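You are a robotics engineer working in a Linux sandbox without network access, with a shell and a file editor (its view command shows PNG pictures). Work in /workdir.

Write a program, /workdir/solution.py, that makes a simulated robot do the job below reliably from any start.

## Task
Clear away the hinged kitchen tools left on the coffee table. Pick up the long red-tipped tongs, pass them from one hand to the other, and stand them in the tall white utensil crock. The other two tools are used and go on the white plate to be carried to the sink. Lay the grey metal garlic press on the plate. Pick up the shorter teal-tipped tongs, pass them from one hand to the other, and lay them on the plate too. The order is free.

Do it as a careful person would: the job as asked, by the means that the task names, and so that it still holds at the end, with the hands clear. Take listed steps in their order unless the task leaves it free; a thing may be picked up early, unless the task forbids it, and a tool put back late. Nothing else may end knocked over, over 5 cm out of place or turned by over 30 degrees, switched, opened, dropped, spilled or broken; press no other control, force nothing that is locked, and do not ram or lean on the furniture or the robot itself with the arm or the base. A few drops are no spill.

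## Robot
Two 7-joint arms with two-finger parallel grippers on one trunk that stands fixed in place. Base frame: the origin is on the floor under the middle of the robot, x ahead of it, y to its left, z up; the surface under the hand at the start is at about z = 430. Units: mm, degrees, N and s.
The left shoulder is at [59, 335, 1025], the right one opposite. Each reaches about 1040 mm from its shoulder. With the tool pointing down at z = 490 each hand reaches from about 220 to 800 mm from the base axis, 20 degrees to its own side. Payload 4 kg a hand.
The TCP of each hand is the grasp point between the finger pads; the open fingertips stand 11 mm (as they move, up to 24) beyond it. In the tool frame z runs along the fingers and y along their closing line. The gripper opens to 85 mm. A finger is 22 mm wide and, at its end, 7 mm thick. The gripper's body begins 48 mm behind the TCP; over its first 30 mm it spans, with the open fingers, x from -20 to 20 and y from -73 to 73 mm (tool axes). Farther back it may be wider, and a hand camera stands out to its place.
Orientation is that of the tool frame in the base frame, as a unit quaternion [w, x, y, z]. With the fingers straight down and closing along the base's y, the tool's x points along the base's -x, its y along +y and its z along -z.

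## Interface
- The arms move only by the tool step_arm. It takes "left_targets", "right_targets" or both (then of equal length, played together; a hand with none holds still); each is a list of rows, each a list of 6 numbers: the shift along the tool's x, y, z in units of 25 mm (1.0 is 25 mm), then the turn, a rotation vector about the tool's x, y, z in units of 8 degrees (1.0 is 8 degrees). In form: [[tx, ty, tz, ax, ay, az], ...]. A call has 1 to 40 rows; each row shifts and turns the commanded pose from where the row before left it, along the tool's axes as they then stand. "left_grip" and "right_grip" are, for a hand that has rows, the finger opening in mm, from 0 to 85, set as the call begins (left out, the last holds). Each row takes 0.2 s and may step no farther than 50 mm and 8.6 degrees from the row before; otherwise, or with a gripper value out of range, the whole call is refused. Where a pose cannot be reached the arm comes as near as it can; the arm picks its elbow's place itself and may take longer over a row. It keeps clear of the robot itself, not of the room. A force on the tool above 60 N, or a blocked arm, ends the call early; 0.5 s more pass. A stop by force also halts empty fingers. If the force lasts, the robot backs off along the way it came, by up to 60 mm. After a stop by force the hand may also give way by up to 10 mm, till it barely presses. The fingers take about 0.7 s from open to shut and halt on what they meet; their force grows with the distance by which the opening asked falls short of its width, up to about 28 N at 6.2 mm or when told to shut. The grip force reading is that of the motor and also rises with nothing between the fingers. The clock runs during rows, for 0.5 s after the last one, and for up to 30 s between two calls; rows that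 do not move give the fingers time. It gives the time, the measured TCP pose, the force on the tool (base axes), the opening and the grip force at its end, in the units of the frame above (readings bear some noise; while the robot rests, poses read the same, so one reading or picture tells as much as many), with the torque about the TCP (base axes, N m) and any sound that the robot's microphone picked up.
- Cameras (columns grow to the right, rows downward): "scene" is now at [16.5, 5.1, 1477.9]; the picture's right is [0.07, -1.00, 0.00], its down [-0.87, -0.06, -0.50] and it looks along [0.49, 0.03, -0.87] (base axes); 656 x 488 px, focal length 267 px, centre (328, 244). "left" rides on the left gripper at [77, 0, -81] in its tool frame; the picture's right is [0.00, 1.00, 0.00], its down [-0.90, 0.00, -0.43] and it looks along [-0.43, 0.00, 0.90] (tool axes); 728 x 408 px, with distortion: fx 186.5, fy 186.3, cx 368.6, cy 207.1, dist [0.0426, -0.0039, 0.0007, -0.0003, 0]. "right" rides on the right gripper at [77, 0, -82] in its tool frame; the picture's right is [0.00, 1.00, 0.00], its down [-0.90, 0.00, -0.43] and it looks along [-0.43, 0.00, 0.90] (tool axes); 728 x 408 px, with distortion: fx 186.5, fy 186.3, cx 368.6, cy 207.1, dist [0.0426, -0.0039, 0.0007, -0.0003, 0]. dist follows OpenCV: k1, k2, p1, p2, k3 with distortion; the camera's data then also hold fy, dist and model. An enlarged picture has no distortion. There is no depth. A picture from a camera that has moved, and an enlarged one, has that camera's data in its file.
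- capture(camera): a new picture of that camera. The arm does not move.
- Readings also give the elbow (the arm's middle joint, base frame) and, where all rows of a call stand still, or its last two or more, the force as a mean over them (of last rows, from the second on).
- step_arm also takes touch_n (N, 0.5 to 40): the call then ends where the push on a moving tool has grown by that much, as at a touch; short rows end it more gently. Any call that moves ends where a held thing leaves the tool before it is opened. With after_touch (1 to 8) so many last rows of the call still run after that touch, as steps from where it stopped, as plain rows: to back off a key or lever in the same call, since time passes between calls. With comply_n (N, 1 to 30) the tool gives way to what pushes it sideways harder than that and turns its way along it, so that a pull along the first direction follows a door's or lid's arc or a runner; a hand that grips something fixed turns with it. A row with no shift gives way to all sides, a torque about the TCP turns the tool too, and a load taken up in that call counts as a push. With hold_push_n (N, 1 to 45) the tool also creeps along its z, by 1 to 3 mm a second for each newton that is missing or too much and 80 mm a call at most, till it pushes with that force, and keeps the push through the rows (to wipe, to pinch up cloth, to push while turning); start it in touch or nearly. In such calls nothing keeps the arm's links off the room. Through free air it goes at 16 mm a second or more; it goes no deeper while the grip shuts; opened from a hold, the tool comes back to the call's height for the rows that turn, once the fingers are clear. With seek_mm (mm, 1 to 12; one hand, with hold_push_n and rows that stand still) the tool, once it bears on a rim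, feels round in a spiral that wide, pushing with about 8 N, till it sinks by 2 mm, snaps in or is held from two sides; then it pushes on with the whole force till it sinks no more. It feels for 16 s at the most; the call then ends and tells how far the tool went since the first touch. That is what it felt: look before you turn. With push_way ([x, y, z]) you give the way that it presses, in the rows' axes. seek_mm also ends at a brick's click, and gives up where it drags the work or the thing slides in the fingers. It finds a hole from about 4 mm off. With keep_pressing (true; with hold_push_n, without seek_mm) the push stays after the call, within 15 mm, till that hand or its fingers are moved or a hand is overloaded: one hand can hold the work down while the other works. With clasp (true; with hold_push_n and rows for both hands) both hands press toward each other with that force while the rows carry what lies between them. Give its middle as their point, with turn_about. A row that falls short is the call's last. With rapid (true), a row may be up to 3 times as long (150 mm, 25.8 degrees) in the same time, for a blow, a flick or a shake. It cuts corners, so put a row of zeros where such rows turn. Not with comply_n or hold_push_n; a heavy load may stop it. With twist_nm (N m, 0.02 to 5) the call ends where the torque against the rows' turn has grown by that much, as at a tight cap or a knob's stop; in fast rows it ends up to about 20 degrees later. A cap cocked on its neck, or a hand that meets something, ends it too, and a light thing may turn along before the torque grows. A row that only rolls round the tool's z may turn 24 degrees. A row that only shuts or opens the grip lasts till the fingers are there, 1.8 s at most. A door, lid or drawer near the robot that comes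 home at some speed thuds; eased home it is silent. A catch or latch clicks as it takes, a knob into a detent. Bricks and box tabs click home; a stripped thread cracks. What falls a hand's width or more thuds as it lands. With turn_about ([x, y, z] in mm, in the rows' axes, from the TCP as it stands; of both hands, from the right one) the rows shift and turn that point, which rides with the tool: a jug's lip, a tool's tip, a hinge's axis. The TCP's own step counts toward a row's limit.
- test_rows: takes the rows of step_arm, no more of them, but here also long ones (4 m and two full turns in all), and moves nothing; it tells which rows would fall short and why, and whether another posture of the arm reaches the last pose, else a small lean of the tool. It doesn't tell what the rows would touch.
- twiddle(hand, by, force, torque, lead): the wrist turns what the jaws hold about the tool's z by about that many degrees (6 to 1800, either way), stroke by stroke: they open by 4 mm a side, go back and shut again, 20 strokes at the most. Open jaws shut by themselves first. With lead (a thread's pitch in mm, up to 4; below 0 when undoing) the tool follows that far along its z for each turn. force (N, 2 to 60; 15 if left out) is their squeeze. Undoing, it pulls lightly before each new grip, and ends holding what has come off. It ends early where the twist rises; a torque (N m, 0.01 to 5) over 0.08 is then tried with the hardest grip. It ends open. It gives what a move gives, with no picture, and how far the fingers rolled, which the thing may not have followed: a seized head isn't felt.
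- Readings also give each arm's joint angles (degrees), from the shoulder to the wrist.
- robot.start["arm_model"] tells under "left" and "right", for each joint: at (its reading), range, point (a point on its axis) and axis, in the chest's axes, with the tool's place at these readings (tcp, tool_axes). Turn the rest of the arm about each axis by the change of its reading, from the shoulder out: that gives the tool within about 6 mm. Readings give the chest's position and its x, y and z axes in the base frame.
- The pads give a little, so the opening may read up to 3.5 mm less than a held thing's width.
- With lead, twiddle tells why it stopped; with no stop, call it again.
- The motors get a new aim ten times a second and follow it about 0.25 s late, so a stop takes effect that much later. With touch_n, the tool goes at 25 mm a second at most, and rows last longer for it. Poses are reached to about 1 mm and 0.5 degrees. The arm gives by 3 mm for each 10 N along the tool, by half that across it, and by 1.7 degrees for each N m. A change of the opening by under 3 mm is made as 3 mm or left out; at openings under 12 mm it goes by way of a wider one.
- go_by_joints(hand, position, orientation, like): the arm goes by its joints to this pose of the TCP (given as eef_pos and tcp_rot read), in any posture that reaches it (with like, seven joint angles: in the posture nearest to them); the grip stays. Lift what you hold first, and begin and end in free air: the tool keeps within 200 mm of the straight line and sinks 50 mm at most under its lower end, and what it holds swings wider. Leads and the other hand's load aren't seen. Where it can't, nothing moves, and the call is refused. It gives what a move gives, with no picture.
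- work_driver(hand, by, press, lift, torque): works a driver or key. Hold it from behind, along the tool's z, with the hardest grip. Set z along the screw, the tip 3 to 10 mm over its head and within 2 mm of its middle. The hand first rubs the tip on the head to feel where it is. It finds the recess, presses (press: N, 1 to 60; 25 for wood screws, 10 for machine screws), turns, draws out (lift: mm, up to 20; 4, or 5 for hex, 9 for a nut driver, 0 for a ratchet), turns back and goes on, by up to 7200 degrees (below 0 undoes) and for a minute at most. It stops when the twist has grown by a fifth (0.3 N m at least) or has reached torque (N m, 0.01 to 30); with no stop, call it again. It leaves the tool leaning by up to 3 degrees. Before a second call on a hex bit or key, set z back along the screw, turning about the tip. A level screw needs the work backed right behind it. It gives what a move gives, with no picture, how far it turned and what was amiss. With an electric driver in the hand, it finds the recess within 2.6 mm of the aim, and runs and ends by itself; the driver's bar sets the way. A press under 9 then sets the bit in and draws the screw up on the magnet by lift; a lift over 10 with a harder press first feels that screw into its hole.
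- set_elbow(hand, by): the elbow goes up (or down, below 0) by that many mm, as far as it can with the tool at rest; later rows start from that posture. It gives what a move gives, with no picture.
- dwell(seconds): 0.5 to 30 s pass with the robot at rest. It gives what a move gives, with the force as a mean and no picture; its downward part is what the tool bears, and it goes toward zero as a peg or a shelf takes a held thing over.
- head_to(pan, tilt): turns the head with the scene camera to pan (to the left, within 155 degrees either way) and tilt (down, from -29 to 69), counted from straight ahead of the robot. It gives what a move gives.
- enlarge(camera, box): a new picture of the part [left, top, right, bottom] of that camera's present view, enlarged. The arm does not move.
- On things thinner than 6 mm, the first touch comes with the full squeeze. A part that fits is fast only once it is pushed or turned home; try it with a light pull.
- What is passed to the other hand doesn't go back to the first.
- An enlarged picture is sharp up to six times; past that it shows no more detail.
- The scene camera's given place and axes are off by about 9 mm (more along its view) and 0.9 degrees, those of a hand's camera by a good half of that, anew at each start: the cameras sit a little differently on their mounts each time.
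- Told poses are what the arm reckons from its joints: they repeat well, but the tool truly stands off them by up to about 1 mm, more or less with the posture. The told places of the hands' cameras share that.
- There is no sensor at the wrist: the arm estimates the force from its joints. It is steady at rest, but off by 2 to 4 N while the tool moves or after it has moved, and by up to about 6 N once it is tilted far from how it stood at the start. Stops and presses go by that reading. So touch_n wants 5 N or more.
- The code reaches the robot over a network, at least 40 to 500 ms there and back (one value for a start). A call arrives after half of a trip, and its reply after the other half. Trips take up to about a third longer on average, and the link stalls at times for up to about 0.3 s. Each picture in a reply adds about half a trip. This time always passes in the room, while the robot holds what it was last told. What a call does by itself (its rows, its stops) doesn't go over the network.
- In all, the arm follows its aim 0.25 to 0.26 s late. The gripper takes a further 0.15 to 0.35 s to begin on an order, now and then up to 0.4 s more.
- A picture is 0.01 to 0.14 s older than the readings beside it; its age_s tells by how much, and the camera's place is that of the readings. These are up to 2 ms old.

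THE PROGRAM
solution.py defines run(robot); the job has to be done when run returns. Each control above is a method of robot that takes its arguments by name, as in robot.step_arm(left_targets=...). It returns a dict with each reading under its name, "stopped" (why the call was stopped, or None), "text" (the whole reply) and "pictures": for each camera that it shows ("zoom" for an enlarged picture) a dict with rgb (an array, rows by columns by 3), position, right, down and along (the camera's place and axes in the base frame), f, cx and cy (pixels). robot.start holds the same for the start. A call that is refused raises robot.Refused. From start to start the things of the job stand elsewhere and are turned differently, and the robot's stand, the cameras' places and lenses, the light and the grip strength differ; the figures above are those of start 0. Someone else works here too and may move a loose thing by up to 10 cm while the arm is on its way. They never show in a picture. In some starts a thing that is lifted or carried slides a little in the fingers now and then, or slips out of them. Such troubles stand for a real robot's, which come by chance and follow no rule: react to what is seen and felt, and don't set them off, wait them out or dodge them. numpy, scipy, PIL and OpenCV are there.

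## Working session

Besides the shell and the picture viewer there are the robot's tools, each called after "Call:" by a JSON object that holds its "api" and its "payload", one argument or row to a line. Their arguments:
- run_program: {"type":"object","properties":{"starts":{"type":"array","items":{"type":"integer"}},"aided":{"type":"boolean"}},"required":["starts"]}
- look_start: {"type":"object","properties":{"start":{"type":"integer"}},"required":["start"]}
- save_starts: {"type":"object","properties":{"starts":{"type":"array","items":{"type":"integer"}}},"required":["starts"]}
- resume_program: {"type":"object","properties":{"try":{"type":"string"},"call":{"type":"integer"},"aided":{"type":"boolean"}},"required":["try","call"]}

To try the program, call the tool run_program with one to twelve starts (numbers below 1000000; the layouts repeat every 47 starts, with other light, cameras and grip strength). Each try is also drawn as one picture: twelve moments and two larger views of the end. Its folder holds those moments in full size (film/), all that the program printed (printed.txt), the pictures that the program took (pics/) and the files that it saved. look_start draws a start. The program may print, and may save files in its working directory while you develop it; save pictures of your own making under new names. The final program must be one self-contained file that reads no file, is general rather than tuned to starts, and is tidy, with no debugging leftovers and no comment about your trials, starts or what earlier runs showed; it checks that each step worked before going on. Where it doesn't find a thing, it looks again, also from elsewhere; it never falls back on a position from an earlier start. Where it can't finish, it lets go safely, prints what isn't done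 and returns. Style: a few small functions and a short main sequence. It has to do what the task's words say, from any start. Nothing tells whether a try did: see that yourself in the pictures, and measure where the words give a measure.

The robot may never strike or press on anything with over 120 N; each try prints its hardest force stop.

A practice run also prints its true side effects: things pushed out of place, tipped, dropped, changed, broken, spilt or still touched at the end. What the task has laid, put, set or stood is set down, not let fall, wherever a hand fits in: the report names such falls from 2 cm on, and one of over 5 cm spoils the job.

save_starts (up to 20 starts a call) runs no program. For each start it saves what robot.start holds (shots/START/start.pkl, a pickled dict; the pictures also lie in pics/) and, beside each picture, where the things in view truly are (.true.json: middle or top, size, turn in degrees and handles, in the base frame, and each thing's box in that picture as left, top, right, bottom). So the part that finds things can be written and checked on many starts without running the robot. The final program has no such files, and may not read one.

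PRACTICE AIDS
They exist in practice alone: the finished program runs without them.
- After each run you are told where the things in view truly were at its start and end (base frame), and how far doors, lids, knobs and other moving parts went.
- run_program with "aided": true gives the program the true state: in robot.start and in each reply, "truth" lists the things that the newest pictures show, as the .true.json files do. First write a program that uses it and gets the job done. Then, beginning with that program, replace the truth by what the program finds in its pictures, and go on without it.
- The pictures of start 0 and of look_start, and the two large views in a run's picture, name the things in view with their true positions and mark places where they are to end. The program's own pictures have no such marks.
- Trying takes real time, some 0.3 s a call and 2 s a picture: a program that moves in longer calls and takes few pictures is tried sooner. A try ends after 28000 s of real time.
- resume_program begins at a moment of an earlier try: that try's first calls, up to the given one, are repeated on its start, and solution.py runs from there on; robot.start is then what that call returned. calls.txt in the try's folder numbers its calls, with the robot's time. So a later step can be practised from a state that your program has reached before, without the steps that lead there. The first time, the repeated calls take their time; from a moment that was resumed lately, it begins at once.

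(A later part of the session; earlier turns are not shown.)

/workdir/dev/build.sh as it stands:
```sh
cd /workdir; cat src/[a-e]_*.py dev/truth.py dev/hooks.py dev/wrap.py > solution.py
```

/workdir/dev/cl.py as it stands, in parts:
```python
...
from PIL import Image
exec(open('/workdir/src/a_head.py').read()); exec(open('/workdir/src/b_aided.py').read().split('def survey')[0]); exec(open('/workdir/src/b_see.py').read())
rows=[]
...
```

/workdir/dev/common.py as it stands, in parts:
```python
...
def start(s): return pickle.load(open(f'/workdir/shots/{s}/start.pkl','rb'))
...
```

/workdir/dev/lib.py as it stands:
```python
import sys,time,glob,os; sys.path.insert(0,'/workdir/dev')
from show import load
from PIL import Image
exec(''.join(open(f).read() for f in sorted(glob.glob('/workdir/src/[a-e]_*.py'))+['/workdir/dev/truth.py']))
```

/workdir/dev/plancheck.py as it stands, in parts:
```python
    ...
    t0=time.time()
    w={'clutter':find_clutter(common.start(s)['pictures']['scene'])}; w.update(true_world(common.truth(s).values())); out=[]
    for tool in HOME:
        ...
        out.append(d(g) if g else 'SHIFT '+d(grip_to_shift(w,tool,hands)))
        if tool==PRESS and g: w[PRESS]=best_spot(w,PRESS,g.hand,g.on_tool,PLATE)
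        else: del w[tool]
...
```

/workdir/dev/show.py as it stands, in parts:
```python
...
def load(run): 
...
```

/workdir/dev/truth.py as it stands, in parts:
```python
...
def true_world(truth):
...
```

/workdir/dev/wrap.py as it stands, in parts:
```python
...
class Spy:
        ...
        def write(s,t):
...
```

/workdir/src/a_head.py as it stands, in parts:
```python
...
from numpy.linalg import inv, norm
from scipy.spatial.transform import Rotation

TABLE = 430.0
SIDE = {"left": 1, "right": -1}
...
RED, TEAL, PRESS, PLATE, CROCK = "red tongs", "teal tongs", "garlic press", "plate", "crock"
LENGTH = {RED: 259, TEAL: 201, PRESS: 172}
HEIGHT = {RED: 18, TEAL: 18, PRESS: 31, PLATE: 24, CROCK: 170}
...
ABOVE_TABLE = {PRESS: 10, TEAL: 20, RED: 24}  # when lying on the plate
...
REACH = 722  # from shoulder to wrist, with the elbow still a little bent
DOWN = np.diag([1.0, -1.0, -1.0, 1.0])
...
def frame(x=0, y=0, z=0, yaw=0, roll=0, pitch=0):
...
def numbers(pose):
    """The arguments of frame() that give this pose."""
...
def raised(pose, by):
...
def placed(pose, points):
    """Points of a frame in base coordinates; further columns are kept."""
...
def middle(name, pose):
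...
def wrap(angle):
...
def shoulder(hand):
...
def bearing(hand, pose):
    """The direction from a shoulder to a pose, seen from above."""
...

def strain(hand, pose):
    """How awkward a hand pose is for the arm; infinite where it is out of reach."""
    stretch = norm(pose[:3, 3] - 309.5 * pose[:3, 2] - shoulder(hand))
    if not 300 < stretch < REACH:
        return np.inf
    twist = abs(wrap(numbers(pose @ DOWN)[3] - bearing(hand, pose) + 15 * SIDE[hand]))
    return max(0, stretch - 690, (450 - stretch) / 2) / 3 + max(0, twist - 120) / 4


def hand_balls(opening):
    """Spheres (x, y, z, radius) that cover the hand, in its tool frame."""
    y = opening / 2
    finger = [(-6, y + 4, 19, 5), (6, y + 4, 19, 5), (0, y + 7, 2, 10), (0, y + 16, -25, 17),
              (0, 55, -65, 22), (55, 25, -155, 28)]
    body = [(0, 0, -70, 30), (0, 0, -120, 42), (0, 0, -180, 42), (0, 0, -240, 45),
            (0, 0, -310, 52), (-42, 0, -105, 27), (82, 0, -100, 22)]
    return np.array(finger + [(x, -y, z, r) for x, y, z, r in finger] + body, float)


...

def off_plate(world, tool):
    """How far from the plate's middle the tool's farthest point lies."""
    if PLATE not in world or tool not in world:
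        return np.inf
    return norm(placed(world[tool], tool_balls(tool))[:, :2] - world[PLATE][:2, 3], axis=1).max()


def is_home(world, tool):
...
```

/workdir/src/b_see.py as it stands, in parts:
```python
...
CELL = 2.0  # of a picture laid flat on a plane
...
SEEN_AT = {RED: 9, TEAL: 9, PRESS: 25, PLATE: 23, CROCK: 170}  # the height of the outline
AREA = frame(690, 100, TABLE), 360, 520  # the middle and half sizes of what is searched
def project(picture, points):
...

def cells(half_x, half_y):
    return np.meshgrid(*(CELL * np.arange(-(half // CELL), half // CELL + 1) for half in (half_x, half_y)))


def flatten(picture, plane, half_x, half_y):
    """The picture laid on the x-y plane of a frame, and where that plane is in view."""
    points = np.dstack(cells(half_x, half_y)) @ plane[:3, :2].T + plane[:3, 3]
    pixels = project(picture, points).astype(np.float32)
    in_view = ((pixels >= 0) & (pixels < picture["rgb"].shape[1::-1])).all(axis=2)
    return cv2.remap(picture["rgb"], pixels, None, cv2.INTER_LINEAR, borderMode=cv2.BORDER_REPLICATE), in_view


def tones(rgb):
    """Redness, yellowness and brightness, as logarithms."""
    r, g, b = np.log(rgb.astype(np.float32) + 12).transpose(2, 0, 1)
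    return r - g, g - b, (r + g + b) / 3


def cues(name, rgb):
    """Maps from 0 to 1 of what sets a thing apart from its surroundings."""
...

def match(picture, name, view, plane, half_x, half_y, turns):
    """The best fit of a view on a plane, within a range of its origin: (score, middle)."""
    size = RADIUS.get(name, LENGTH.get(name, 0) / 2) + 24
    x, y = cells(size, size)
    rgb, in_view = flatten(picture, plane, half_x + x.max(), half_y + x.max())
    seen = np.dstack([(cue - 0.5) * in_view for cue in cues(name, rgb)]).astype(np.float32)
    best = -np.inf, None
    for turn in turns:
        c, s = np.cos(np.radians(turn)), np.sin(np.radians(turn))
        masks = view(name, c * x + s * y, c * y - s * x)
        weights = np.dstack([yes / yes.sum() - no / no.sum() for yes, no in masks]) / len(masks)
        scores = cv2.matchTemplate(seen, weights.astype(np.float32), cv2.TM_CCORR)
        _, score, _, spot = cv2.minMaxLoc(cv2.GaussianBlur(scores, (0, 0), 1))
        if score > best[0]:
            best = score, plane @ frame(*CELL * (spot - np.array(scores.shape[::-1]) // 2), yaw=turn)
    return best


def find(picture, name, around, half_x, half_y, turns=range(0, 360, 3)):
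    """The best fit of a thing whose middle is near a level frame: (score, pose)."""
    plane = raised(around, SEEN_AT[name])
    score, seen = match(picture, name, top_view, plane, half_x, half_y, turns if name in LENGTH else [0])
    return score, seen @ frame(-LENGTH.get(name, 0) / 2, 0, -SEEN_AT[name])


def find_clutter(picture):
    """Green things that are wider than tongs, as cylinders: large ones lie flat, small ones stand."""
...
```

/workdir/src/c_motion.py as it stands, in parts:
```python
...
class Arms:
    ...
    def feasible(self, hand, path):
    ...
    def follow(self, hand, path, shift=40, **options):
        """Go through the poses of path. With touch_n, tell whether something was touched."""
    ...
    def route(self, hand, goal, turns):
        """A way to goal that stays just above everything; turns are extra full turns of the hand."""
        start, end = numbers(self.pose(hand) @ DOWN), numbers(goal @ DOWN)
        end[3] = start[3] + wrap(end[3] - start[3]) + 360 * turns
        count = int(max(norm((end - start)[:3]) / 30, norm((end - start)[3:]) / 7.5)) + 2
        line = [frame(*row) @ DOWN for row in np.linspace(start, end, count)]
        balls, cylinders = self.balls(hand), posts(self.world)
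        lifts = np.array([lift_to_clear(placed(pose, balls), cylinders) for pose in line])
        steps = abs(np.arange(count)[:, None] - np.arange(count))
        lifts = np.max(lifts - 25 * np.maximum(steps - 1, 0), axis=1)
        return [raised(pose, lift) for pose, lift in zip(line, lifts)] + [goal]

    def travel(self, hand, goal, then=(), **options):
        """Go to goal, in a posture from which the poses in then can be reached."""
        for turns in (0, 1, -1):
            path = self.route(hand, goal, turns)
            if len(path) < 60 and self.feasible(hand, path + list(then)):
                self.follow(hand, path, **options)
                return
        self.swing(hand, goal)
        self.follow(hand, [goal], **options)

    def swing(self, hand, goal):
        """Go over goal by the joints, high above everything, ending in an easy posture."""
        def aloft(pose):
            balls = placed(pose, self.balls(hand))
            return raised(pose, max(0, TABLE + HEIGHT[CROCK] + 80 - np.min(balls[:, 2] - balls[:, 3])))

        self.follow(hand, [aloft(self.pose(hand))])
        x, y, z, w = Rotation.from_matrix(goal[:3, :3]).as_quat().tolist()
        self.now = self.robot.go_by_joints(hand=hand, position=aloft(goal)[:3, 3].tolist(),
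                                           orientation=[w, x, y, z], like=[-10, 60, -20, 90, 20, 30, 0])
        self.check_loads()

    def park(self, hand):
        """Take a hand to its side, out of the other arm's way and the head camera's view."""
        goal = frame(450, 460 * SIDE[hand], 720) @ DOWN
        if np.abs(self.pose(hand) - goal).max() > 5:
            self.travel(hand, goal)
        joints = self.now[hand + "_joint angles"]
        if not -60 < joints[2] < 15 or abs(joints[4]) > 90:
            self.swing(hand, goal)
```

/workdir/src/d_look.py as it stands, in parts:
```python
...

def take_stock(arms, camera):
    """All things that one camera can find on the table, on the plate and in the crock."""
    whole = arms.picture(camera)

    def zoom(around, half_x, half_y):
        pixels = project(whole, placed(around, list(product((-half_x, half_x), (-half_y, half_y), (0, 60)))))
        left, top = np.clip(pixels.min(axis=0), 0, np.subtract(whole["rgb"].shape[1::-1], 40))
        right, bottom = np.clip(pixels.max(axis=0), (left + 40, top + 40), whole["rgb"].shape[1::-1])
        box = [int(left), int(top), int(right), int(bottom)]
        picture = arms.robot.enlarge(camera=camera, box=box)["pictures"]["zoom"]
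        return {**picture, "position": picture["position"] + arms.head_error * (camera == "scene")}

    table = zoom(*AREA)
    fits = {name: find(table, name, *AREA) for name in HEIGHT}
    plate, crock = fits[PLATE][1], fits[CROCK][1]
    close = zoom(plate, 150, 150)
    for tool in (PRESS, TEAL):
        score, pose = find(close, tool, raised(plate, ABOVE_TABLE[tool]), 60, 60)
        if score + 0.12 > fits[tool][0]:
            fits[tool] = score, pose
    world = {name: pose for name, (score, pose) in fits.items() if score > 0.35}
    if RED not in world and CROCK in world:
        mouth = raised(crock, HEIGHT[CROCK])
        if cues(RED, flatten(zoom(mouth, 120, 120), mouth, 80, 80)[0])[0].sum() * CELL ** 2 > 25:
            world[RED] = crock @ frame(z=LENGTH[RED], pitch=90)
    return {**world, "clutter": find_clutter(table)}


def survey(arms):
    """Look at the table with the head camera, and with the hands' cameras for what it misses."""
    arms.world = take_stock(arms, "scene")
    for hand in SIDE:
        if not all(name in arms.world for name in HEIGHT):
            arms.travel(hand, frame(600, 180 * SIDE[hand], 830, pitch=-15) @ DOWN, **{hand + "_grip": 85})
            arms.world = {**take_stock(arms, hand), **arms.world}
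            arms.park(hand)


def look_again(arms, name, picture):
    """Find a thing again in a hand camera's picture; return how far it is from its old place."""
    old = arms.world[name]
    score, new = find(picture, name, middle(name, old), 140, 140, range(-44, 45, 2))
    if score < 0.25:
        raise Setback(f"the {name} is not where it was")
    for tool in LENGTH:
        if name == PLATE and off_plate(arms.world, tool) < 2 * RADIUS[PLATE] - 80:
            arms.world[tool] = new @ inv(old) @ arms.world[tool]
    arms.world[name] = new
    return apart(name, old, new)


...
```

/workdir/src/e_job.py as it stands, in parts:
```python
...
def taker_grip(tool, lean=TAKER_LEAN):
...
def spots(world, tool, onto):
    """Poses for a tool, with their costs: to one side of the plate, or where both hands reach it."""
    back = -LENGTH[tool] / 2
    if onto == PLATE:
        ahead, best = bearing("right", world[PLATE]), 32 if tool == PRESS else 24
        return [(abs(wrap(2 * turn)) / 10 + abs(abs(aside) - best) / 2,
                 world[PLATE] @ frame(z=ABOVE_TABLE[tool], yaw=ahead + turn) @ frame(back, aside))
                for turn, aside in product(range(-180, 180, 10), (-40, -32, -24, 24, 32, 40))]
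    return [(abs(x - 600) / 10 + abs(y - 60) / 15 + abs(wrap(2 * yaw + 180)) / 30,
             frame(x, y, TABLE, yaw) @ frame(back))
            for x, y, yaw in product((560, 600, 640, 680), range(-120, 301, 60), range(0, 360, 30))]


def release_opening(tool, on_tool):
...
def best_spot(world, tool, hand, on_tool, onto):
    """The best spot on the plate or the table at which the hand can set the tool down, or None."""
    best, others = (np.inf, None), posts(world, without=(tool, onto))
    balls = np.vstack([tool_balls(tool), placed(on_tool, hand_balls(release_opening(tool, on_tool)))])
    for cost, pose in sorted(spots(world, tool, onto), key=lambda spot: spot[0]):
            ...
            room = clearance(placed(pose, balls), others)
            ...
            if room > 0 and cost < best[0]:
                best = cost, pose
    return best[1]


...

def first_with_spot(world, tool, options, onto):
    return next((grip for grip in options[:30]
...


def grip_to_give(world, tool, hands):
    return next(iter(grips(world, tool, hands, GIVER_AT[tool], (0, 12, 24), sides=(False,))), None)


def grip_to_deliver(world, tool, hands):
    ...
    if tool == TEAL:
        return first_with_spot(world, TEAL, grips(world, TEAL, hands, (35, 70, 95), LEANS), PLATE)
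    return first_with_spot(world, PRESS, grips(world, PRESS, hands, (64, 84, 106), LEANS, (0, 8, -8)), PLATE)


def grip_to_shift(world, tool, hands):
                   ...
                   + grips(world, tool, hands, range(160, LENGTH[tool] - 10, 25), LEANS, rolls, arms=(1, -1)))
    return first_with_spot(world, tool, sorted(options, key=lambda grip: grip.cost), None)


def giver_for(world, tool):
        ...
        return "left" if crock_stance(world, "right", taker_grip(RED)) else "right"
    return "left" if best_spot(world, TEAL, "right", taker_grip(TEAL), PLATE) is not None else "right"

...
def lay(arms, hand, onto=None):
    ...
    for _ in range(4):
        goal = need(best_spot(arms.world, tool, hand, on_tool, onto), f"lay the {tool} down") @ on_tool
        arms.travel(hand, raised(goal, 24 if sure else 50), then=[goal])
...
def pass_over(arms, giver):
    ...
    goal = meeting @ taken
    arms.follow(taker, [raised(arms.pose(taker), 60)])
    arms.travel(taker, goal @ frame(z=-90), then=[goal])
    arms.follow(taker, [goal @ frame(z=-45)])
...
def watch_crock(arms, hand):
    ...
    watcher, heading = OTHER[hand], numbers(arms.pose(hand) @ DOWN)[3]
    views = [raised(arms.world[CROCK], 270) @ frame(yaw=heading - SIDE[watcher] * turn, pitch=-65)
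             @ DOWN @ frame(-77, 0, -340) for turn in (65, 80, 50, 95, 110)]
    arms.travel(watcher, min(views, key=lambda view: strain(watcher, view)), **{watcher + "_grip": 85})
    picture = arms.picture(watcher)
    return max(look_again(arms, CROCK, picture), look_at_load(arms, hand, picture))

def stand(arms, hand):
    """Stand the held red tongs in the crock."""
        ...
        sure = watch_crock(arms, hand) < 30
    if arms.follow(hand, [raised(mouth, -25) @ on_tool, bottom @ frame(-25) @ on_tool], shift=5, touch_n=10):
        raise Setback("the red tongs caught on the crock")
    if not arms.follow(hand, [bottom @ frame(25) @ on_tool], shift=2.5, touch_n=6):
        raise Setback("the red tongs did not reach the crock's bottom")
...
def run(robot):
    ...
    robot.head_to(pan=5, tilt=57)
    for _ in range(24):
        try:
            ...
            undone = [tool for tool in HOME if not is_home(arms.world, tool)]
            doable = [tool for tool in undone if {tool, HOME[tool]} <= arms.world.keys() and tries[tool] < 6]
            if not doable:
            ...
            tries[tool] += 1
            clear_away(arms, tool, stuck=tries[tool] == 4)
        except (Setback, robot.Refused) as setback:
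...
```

```bash
cd /workdir && cat > dev/ed.py <<'E'
def edit(f,*pairs):
    f='/workdir/src/'+f; s=open(f).read()
    for a,b in pairs:
        if isinstance(a,tuple):
            i=s.index(a[0]); j=s.index(a[1],i+1) if a[1] else len(s); s=s[:i]+b+s[j:]
        else:
            assert s.count(a)==1,(s.count(a),a); s=s.replace(a,b)
    open(f,'w').write(s)
E
python3 - <<'E'
import sys; sys.path.insert(0,'dev')
from ed import edit
edit('a_head.py',
(('def strain(','def hand_balls'),'''def twist(hand, pose):
    """How far the hand is turned from the middle of its wrist's range."""
    return wrap(numbers(pose @ DOWN)[3] - bearing(hand, pose) + 15 * SIDE[hand])


def strain(hand, pose):
    """How awkward a hand pose is for the arm; infinite where it is out of reach."""
    stretch = norm(pose[:3, 3] - 309.5 * pose[:3, 2] - shoulder(hand))
    if not 300 < stretch < REACH:
        return np.inf
    return max(0, (stretch - 690) / 7, (450 - stretch) / 35) ** 2 + max(0, abs(twist(hand, pose)) - 120) / 4


'''))
edit('b_see.py',
('''    best = -np.inf, None
    for turn''','''    best, allowed = (-np.inf, None), 1
    if name == PRESS:  # the rug's pale stripes look much like it
        red, _, bright = tones(cv2.medianBlur(rgb, 35))
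        allowed = ((red < 0.38) & (bright > 4.2))[len(x) // 2:-(len(x) // 2), len(x) // 2:-(len(x) // 2)]
    for turn'''),
("cv2.GaussianBlur(scores, (0, 0), 1))","cv2.GaussianBlur(scores, (0, 0), 1) * allowed)"))
edit('c_motion.py',
('''        end[3] = start[3] + wrap(end[3] - start[3]) + 360 * turns
''','''        turn = twist(hand, goal) - twist(hand, self.pose(hand))
        end[3] = start[3] + turn + wrap(end[3] - start[3] - turn) + 360 * turns
'''),
(('    def travel(','    def swing('),'''    def try_route(self, hand, goal, then=(), **options):
        """Go to goal by a way that leaves the poses in then in reach; tell whether there is one."""
        for turns in (0, 1, -1):
            path = self.route(hand, goal, turns)
            if len(path) < 60 and self.feasible(hand, path + list(then)):
                self.follow(hand, path, **options)
                return True
        return False

    def travel(self, hand, goal, then=(), **options):
        """Go to goal: directly, or from the resting pose, or else by the joints."""
        if not self.try_route(hand, goal, then, **options):
            self.park(hand)
            if not self.try_route(hand, goal, then, **options):
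                self.swing(hand, goal)
                self.follow(hand, [goal], **options)

'''),
(('    def park(',None),'''    def park(self, hand):
        """Rest a hand at its side in an easy posture; what it holds stays over the table."""
        x, y = (620, 250) if self.load[hand] else (450, 510)
        goal = frame(x, y * SIDE[hand], 720) @ DOWN
        there = np.abs(self.pose(hand) - goal).max() < 5 or self.try_route(hand, goal)
        joints = self.now[hand + "_joint angles"]
        if not (there and -60 < joints[2] < 15 and abs(joints[4]) < 90):
            self.swing(hand, goal)
'''))
edit('d_look.py',
(('def take_stock(','def survey('),'''def zoom(arms, camera, around, half_x, half_y, height=60):
    """An enlarged picture of a box that stands on a level frame."""
    whole = arms.picture(camera)
    pixels = project(whole, placed(around, list(product((-half_x, half_x), (-half_y, half_y), (0, height)))))
    size = np.array(whole["rgb"].shape[1::-1])
    first = np.clip(pixels.min(axis=0), 0, size - 40)
    box = [int(edge) for edge in (*first, *np.clip(pixels.max(axis=0), first + 40, size))]
    picture = arms.robot.enlarge(camera=camera, box=box)["pictures"]["zoom"]
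    return {**picture, "position": picture["position"] + arms.head_error * (camera == "scene")}


def take_stock(arms, camera):
    """All things that one camera can find on the table, on the plate and in the crock."""
    table = zoom(arms, camera, *AREA)
    fits = {name: find(table, name, *AREA) for name in HEIGHT}
    plate, crock = fits[PLATE][1], fits[CROCK][1]
    close = zoom(arms, camera, plate, 150, 150)
    for tool in (PRESS, TEAL):
        score, pose = find(close, tool, raised(plate, ABOVE_TABLE[tool]), 60, 60)
        if score + 0.15 > fits[tool][0]:  # steel stands out less on the plate
            fits[tool] = score + 0.15, pose
    world = {name: pose for name, (score, pose) in fits.items() if score > (0.42 if name in LENGTH else 0.3)}
    if RED not in world and CROCK in world:
        mouth = raised(crock, HEIGHT[CROCK])
        rgb, _ = flatten(zoom(arms, camera, mouth, 120, 120), mouth, 80, 80)
        if cues(RED, rgb)[0].sum() * CELL ** 2 > 25:
            world[RED] = crock @ frame(z=LENGTH[RED], pitch=90)
    return {**world, "clutter": find_clutter(table)}


'''))
edit('e_job.py',
('at which the hand can set the tool down, or None."""','at which the hand can set a tool down: (cost, pose)."""'),
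('''                best = cost, pose
    return best[1]''','''                best = cost, pose
    return best'''),
(('def first_with_spot(','def grip_to_give'),'''def with_best_spot(world, tool, options, onto):
    """The grip that is best for both picking a tool up and setting it down, or None."""
    best = np.inf, None
    for grip in sorted(options, key=lambda grip: grip.cost)[:40]:
        if grip.cost < best[0]:
            cost = grip.cost + best_spot(world, tool, grip.hand, grip.on_tool, onto)[0]
            best = min(best, (cost, grip), key=lambda option: option[0])
    return best[1]


'''),
("first_with_spot(world, TEAL","with_best_spot(world, TEAL"),("first_with_spot(world, PRESS","with_best_spot(world, PRESS"),
("first_with_spot(world, tool, sorted(options, key=lambda grip: grip.cost), None)","with_best_spot(world, tool, options, None)"),
('taker_grip(TEAL), PLATE) is not None else','taker_grip(TEAL), PLATE)[0] < np.inf else'),
('on_tool, onto), f"lay','on_tool, onto)[1], f"lay'),
('''    arms.follow(taker, [raised(arms.pose(taker), 60)])
''','''    arms.park(taker)
'''),
("raised(arms.world[CROCK], 270)","raised(arms.world[CROCK], 295)"),
("    picture = arms.picture(watcher)\n","    picture = zoom(arms, watcher, raised(arms.world[CROCK], HEIGHT[CROCK]), 130, 130, 260)\n"),
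("bottom @ frame(-25) @","bottom @ frame(-35) @"),("bottom @ frame(25) @","bottom @ frame(35) @"),
("range(24)","range(30)"),("tries[tool] < 6","tries[tool] < 9"),("stuck=tries[tool] == 4","stuck=tries[tool] % 4 == 0"))
E
sed -i 's/best_spot(w,PRESS,g.hand,g.on_tool,PLATE)/best_spot(w,PRESS,g.hand,g.on_tool,PLATE)[1]/' dev/plancheck.py; python3 dev/plancheck.py
cat > dev/fp.py <<'E'
# true and best false scores in survey pictures
exec(open('/workdir/dev/lib.py').read())
for run in sys.argv[1:]:
    out=[]
    for i,p in enumerate(load(run)):
        if p['kind']!='zoom' or p['pic']['f']>900 or p['cam']!='scene': continue
        w=true_world(p['truth'])
        if PRESS not in w or not is_home(w,PRESS): continue
        sc,T=find(p['pic'],PRESS,*AREA); c=middle(PRESS,T)[:2,3]
        out.append('%.2f'%sc+('' if norm(c-middle(PRESS,w[PRESS])[:2,3])<45 else 'F%s'%c.astype(int)))
    print(run,*out[:6])
E
python3 dev/fp.py $(ls runs | grep -E '^01[01]')
```

```text
6 | r c7 s96 y180 p-30 r0 | l c5 s125 y-0 p0 r0 | SHIFT l c13 s166* y180 p-15 r0 | 0.8
7 | r c4 s78 y-0 p-15 r0 | SHIFT l c10 s60 y-0 p0 r0 | l c17 s133 y-0 p12 r0 | 0.5
14 | r c7 s96 y180 p-30 r0 | l c16 s125 y-0 p0 r0 | SHIFT l c19 s160* y-0 p0 r-8 | 0.3
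15 | SHIFT l c26 s147 y180 p-30 r-8 | l c5 s125 y-0 p0 r0 | l c12 s133 y-0 p12 r0 | 0.3
21 | r c7 s72 y-0 p-30 r0 | l c16 s125 y-0 p0 r0 | SHIFT l c8 s98 y-0 p-30 r0 | 0.4
25 | SHIFT r c28 s43 y-0 p-30 r-16 | l c13 s125 y-0 p0 r0 | SHIFT l c14 s160* y-0 p0 r-8 | 0.4
29 | r c4 s90 y180 p-15 r0 | l c5 s125 y-0 p0 r0 | SHIFT l c14 s160* y-0 p0 r-8 | 0.4
31 | l c7 s96 y180 p-30 r0 | l c5 s125 y-0 p0 r0 | SHIFT l c22 s160* y-0 p0 r-16 | 0.7
32 | r c1 s84 y-0 p0 r0 | l c5 s125 y-0 p0 r0 | SHIFT l c30 s160* y-0 p0 r-24 | 0.4
33 | r c4 s90 y180 p-15 r0 | l c9 s125 y-0 p0 r0 | SHIFT l c14 s160* y180 p0 r-8 | 0.6
35 | r c1 s84 y-0 p0 r0 | l c5 s125 y-0 p0 r0 | SHIFT l c5 s104 y-0 p-15 r0 | 0.5
41 | r c1 s84 y-0 p0 r0 | l c5 s125 y-0 p0 r0 | SHIFT l c16 s160* y-0 p0 r8 | 0.4
42 | r c14 s58 y-0 p-15 r-8 | l c12 s125 y-0 p0 r0 | SHIFT l c11 s154* y-0 p-15 r0 | 0.4
44 | r c1 s84 y-0 p0 r0 | l c5 s125 y-0 p0 r0 | SHIFT l c14 s191* y-0 p15 r0 | 0.5
010_start0 0.73 0.72 0.72 0.73 0.72
010_start14 0.87 0.46 0.45F[ 742 -274] 0.47F[ 740 -290]
010_start15 0.63 0.48F[ 688 -134] 0.48F[ 688 -134]
010_start21 0.81F[388 568] 0.84F[380 566] 0.81F[388 568] 0.80F[390 568] 0.81F[388 568] 0.80F[388 566]
010_start32 0.59 0.59 0.65 0.66 0.65 0.65
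010_start35 0.65 0.68 0.68
010_start6 0.92 0.62 0.61
010_start7 0.59 0.60 0.57 0.57
011_start21 0.75F[398 568] 0.77F[396 568] 0.76F[396 568] 0.78F[392 568] 0.76F[396 568] 0.75F[398 568]
011_start25 0.55
011_start3 0.89 0.56 0.57
011_start32 0.59 0.68 0.69 0.68 0.69 0.68
```

```bash
cd /workdir && python3 - <<'E'
import sys; sys.path.insert(0,'dev')
from ed import edit
edit('a_head.py',("from scipy.spatial.transform","from scipy.spatial import ConvexHull\nfrom scipy.spatial.transform"))
edit('b_see.py',
(('def cells(','def tones('),'''def cells(half_x, half_y):
    return np.meshgrid(*(CELL * np.arange(-(half // CELL), half // CELL + 1) for half in (half_x, half_y)))


def cell_places(plane, half_x, half_y):
    return np.dstack(cells(half_x, half_y)) @ plane[:3, :2].T + plane[:3, 3]


def flatten(picture, plane, half_x, half_y):
    """The picture laid on the x-y plane of a frame, and where that plane is in view."""
    pixels = project(picture, cell_places(plane, half_x, half_y)).astype(np.float32)
    in_view = ((pixels >= 0) & (pixels < picture["rgb"].shape[1::-1])).all(axis=2)
    return cv2.remap(picture["rgb"], pixels, None, cv2.INTER_LINEAR, borderMode=cv2.BORDER_REPLICATE), in_view


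'''),
("def match(picture, name, view, plane, half_x, half_y, turns):","def match(picture, name, view, plane, half_x, half_y, turns, allowed=True):"),
(("    best, allowed = (-np.inf","    for turn in turns"),"    best = -np.inf, None\n"),
(('def find(',None),'''def find(picture, name, edges, around, half_x, half_y, turns=range(0, 360, 3)):
    """The best fit of a thing whose middle is over the table and near a level frame: (score, pose)."""
    plane = raised(around, SEEN_AT[name])
    allowed = beyond_table(edges, cell_places(plane, half_x, half_y)) < 35
    score, seen = match(picture, name, top_view, plane, half_x, half_y, turns if name in LENGTH else [0], allowed)
    return score, seen @ frame(-LENGTH.get(name, 0) / 2, 0, -SEEN_AT[name])


def find_edges(picture):
    """The edges of the table top, which is the largest light patch, as lines (x, y, offset)."""
    rgb, in_view = flatten(picture, *AREA)
    bright = tones(cv2.medianBlur(rgb, 35))[2]
    light = (bright > np.percentile(bright[in_view], 70) - 0.33) & in_view
    labels = cv2.connectedComponents(cv2.morphologyEx(np.uint8(light), cv2.MORPH_OPEN, np.ones((31, 31))))[1]
    top = labels == np.bincount(labels[labels > 0], minlength=1).argmax()
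    return ConvexHull(cell_places(*AREA)[top][:, :2]).equations


def find_clutter(picture, edges):
    """Green things that are wider than tongs, as cylinders: large ones lie flat, small ones stand."""
    area, half_x, half_y = AREA
    rows, places = [np.zeros((0, 4))], cell_places(*AREA)[..., :2]
    for height, flat in ((24, True), (55, False)):
        rgb, in_view = flatten(picture, raised(area, height), half_x, half_y)
        red = cv2.GaussianBlur(tones(rgb)[0], (0, 0), 2)
        green = (red < np.median(red[beyond_table(edges, places) < 0]) - 0.23) & in_view
        count, labels = cv2.connectedComponents(cv2.morphologyEx(np.uint8(green), cv2.MORPH_OPEN, np.ones((11, 11))))
        for patch in (labels == label for label in range(1, count)):
            if flat and patch.sum() * CELL ** 2 > 10000:
                rows += [(*place, TABLE + height, 9) for place in places[::7, ::7][patch[::7, ::7]]]
            elif not flat and patch.sum() * CELL ** 2 <= 10000:
                rows.append((*places[patch].mean(axis=0), TABLE + 100, 45))
    return np.vstack(rows)
'''))
edit('a_head.py',('def off_plate(','''def beyond_table(edges, points):
    """How far points are outside the table's edges; negative inside."""
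    return np.max(points[..., :2] @ edges[:, :2].T + edges[:, 2], axis=-1)


def off_plate('''))
edit('d_look.py',
("    fits = {name: find(table, name, *AREA)","    edges = find_edges(table)\n    fits = {name: find(table, name, edges, *AREA)"),
("find(close, tool, raised","find(close, tool, edges, raised"),
('{**world, "clutter": find_clutter(table)}','{**world, "edges": edges, "clutter": find_clutter(table, edges)}'),
("find(picture, name, middle",'find(picture, name, arms.world["edges"], middle'))
edit('e_job.py',
('''range(0, 360, 30))]
''','''range(0, 360, 30))
            if beyond_table(world["edges"], np.array([x, y])) < -80]
'''))
E
cat > dev/fp.py <<'E'
exec(open('/workdir/dev/lib.py').read())
ims=[]
for run in sys.argv[1:]:
    out=[]; im=None
    for i,p in enumerate(load(run)):
        if p['kind']!='zoom' or p['pic']['f']>900 or p['cam']!='scene': continue
        w=true_world(p['truth']); e=find_edges(p['pic'])
        if im is None:
            im=flatten(p['pic'],*AREA)[0]; b=beyond_table(e,cell_places(*AREA)); im[abs(b)<2]=(0,255,0)
            for x,y,t,r in find_clutter(p['pic'],e): cv2.circle(im,(int((x-330)/2),int((y+420)/2)),int(r/2),(255,0,255))
            ims.append(np.rot90(im)[:,::1])
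        if PRESS not in w or not is_home(w,PRESS) or len(out)>2: continue
        sc,T=find(p['pic'],PRESS,e,*AREA); c=middle(PRESS,T)[:2,3]
        out.append('%.2f'%sc+('' if norm(c-middle(PRESS,w[PRESS])[:2,3])<45 else 'F%s'%c.astype(int)))
    print(run,*out[:6])
Image.fromarray(np.vstack([np.hstack(ims[i:i+3]) for i in range(0,9,3)])[:,::-1]).save('/workdir/dev/m.png')
E
python3 dev/fp.py 010_start0 010_start14 010_start15 010_start35 010_start6 010_start7 011_start21 011_start3 011_start32
```

```text
010_start0 0.73 0.72 0.72
010_start14 0.87 0.46 0.45F[ 742 -274]
010_start15 0.63 0.48F[ 688 -134] 0.48F[ 688 -134]
010_start35 0.65 0.68 0.68
010_start6 0.92 0.62 0.61
010_start7 0.59 0.60 0.57
011_start21 0.62 0.62 0.62
011_start3 0.89 0.56 0.57
011_start32 0.59 0.68 0.69
```

View /workdir/dev/m.png

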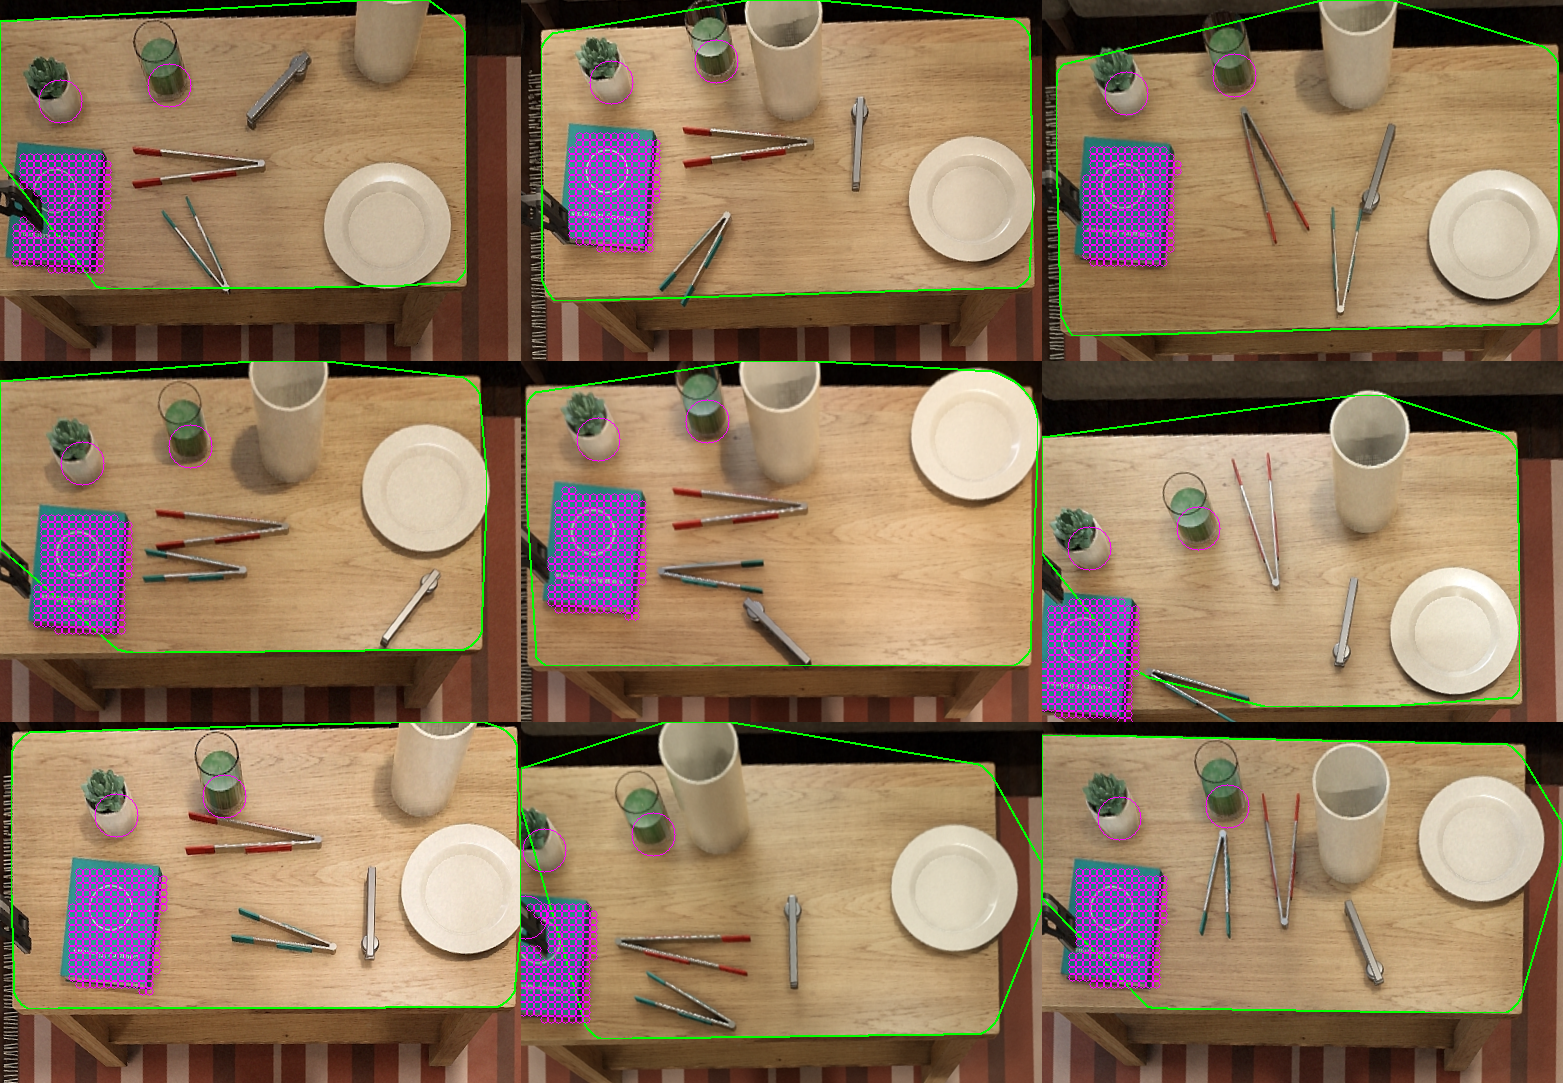

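```bash
cd /workdir && python3 - <<'E'
import sys; sys.path.insert(0,'dev')
from ed import edit
edit('b_see.py',
("    return ConvexHull(cell_places(*AREA)[top][:, :2]).equations","    return ConvexHull(cv2.boxPoints(cv2.minAreaRect(np.float32(cell_places(*AREA)[top][:, :2])))).equations"),
('''The best fit of a thing whose middle is over the table and near a level frame: (score, pose)."""''','''The best fit of a thing whose middle is near a level frame: (score, pose).

    The rug's pale stripes look much like the press, which is therefore sought only over the table.
    """'''),
("    allowed = beyond_table","    allowed = name != PRESS or beyond_table"))
E
sed -i "s/w={'clutter':find_clutter(common.start(s)\['pictures'\]\['scene'\])}/p=common.start(s)['pictures']['scene']; e=find_edges(p); w={'edges':e,'clutter':find_clutter(p,e)}/" dev/plancheck.py
python3 dev/plancheck.py | wc -l; sh dev/build.sh
cat > dev/sum.sh <<'E'
# events of the runs with prefix $1
for d in $(ls -d /workdir/runs/$1*); do python3 - $d <<'P'
import sys,re,os
last={}; lines=[]
for l in open(sys.argv[1]+'/log.txt'):
    l=l.rstrip(); ev=[]
    if l.startswith('>>> # STOCK'):
        sc=[float(v) for v in re.findall(r' (\d\.\d\d)',l)]; errs=re.findall(r'(\w{3}) (-?\d+),(-?\d+)',l)
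        if 'scene' not in l or 'WRONG' in l or any(max(abs(int(a)),abs(int(b)))>35 for _,a,b in errs) or sc[4]<.4 or sc[3]<.5 or max(sc[1],sc[6]+.15)<.52 or max(sc[2],sc[5]+.15)<.55 or .35<sc[0]<.52: lines.append(l[6:130])
        continue
    if l.startswith('>>> # AGAIN'):
        m=re.search(r'(\w+) (\d\.\d\d) moved (\S+) err (\S+)',l); e=[abs(int(v)) for v in re.findall(r'-?\d+',m.group(4))]
        if float(m.group(2))<(.35 if m.group(1) in('pla','cro') else .5) or m.group(3)=='None' or float(m.group(3))>35 or max(e+[0])>11: lines.append(l[6:])
        continue
    if l.startswith('>>> # LOAD'):
        m=re.search(r'(\d\.\d\d) slid (\d+)',l)
        if float(m.group(1))<.42 or int(m.group(2))>20: lines.append(l[6:])
        continue
    if l.startswith('>>> All three'): continue
    if l.startswith(('>>>','REFUSED','Traceback','  File')) or 'Error' in l: lines.append(l[:160]); continue
    if 'go_by_j' in l and 'park<free' not in l: ev.append('SWING')
    if 'test_ro' in l and 'fall short' in l: ev.append('infeasible')
    m=re.search(r'STOP (.*?) \|',l)
    if m and not('as was asked' in l and re.search(r'follow<(lay|stand)',l)): ev.append(m.group(1)[14:80])
    if 'out of reach' in l: ev.append(l[l.index('out of reach')+42:][:110])
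    if 'heard' in l and not 'grip<' in l: ev.append(re.search(r'heard: [a-z, ]*',l).group(0))
    if not re.search(r'grip<(release|pick)',l): ev+=re.findall(r'MOVED\[.*?t\d+\]',l)
    if 'grip<pick' in l: last={}
    for n,h,p,a,o in re.findall(r'IN\[(\w+) (\w) (\S+) a(\S+) o(\S+)\]',l):
        v=[int(x) for x in p.split(',')]+[int(a)]
        k=n+h
        if k in last and 'STOP' not in l and (max(abs(x-y) for x,y in zip(v[:3],last[k]))>5 or abs((v[3]-last[k][3]+180)%360-180)>3): ev.append(f'SLIDE {k} {last[k]}->{v}')
        last[k]=v
    if ev: t=l.split(); lines.append(' '.join([t[0],t[2][:34],*ev]))
print('==',os.path.basename(sys.argv[1])); [print('  ',l) for l in lines]
P
done
E
```

```text
14
```

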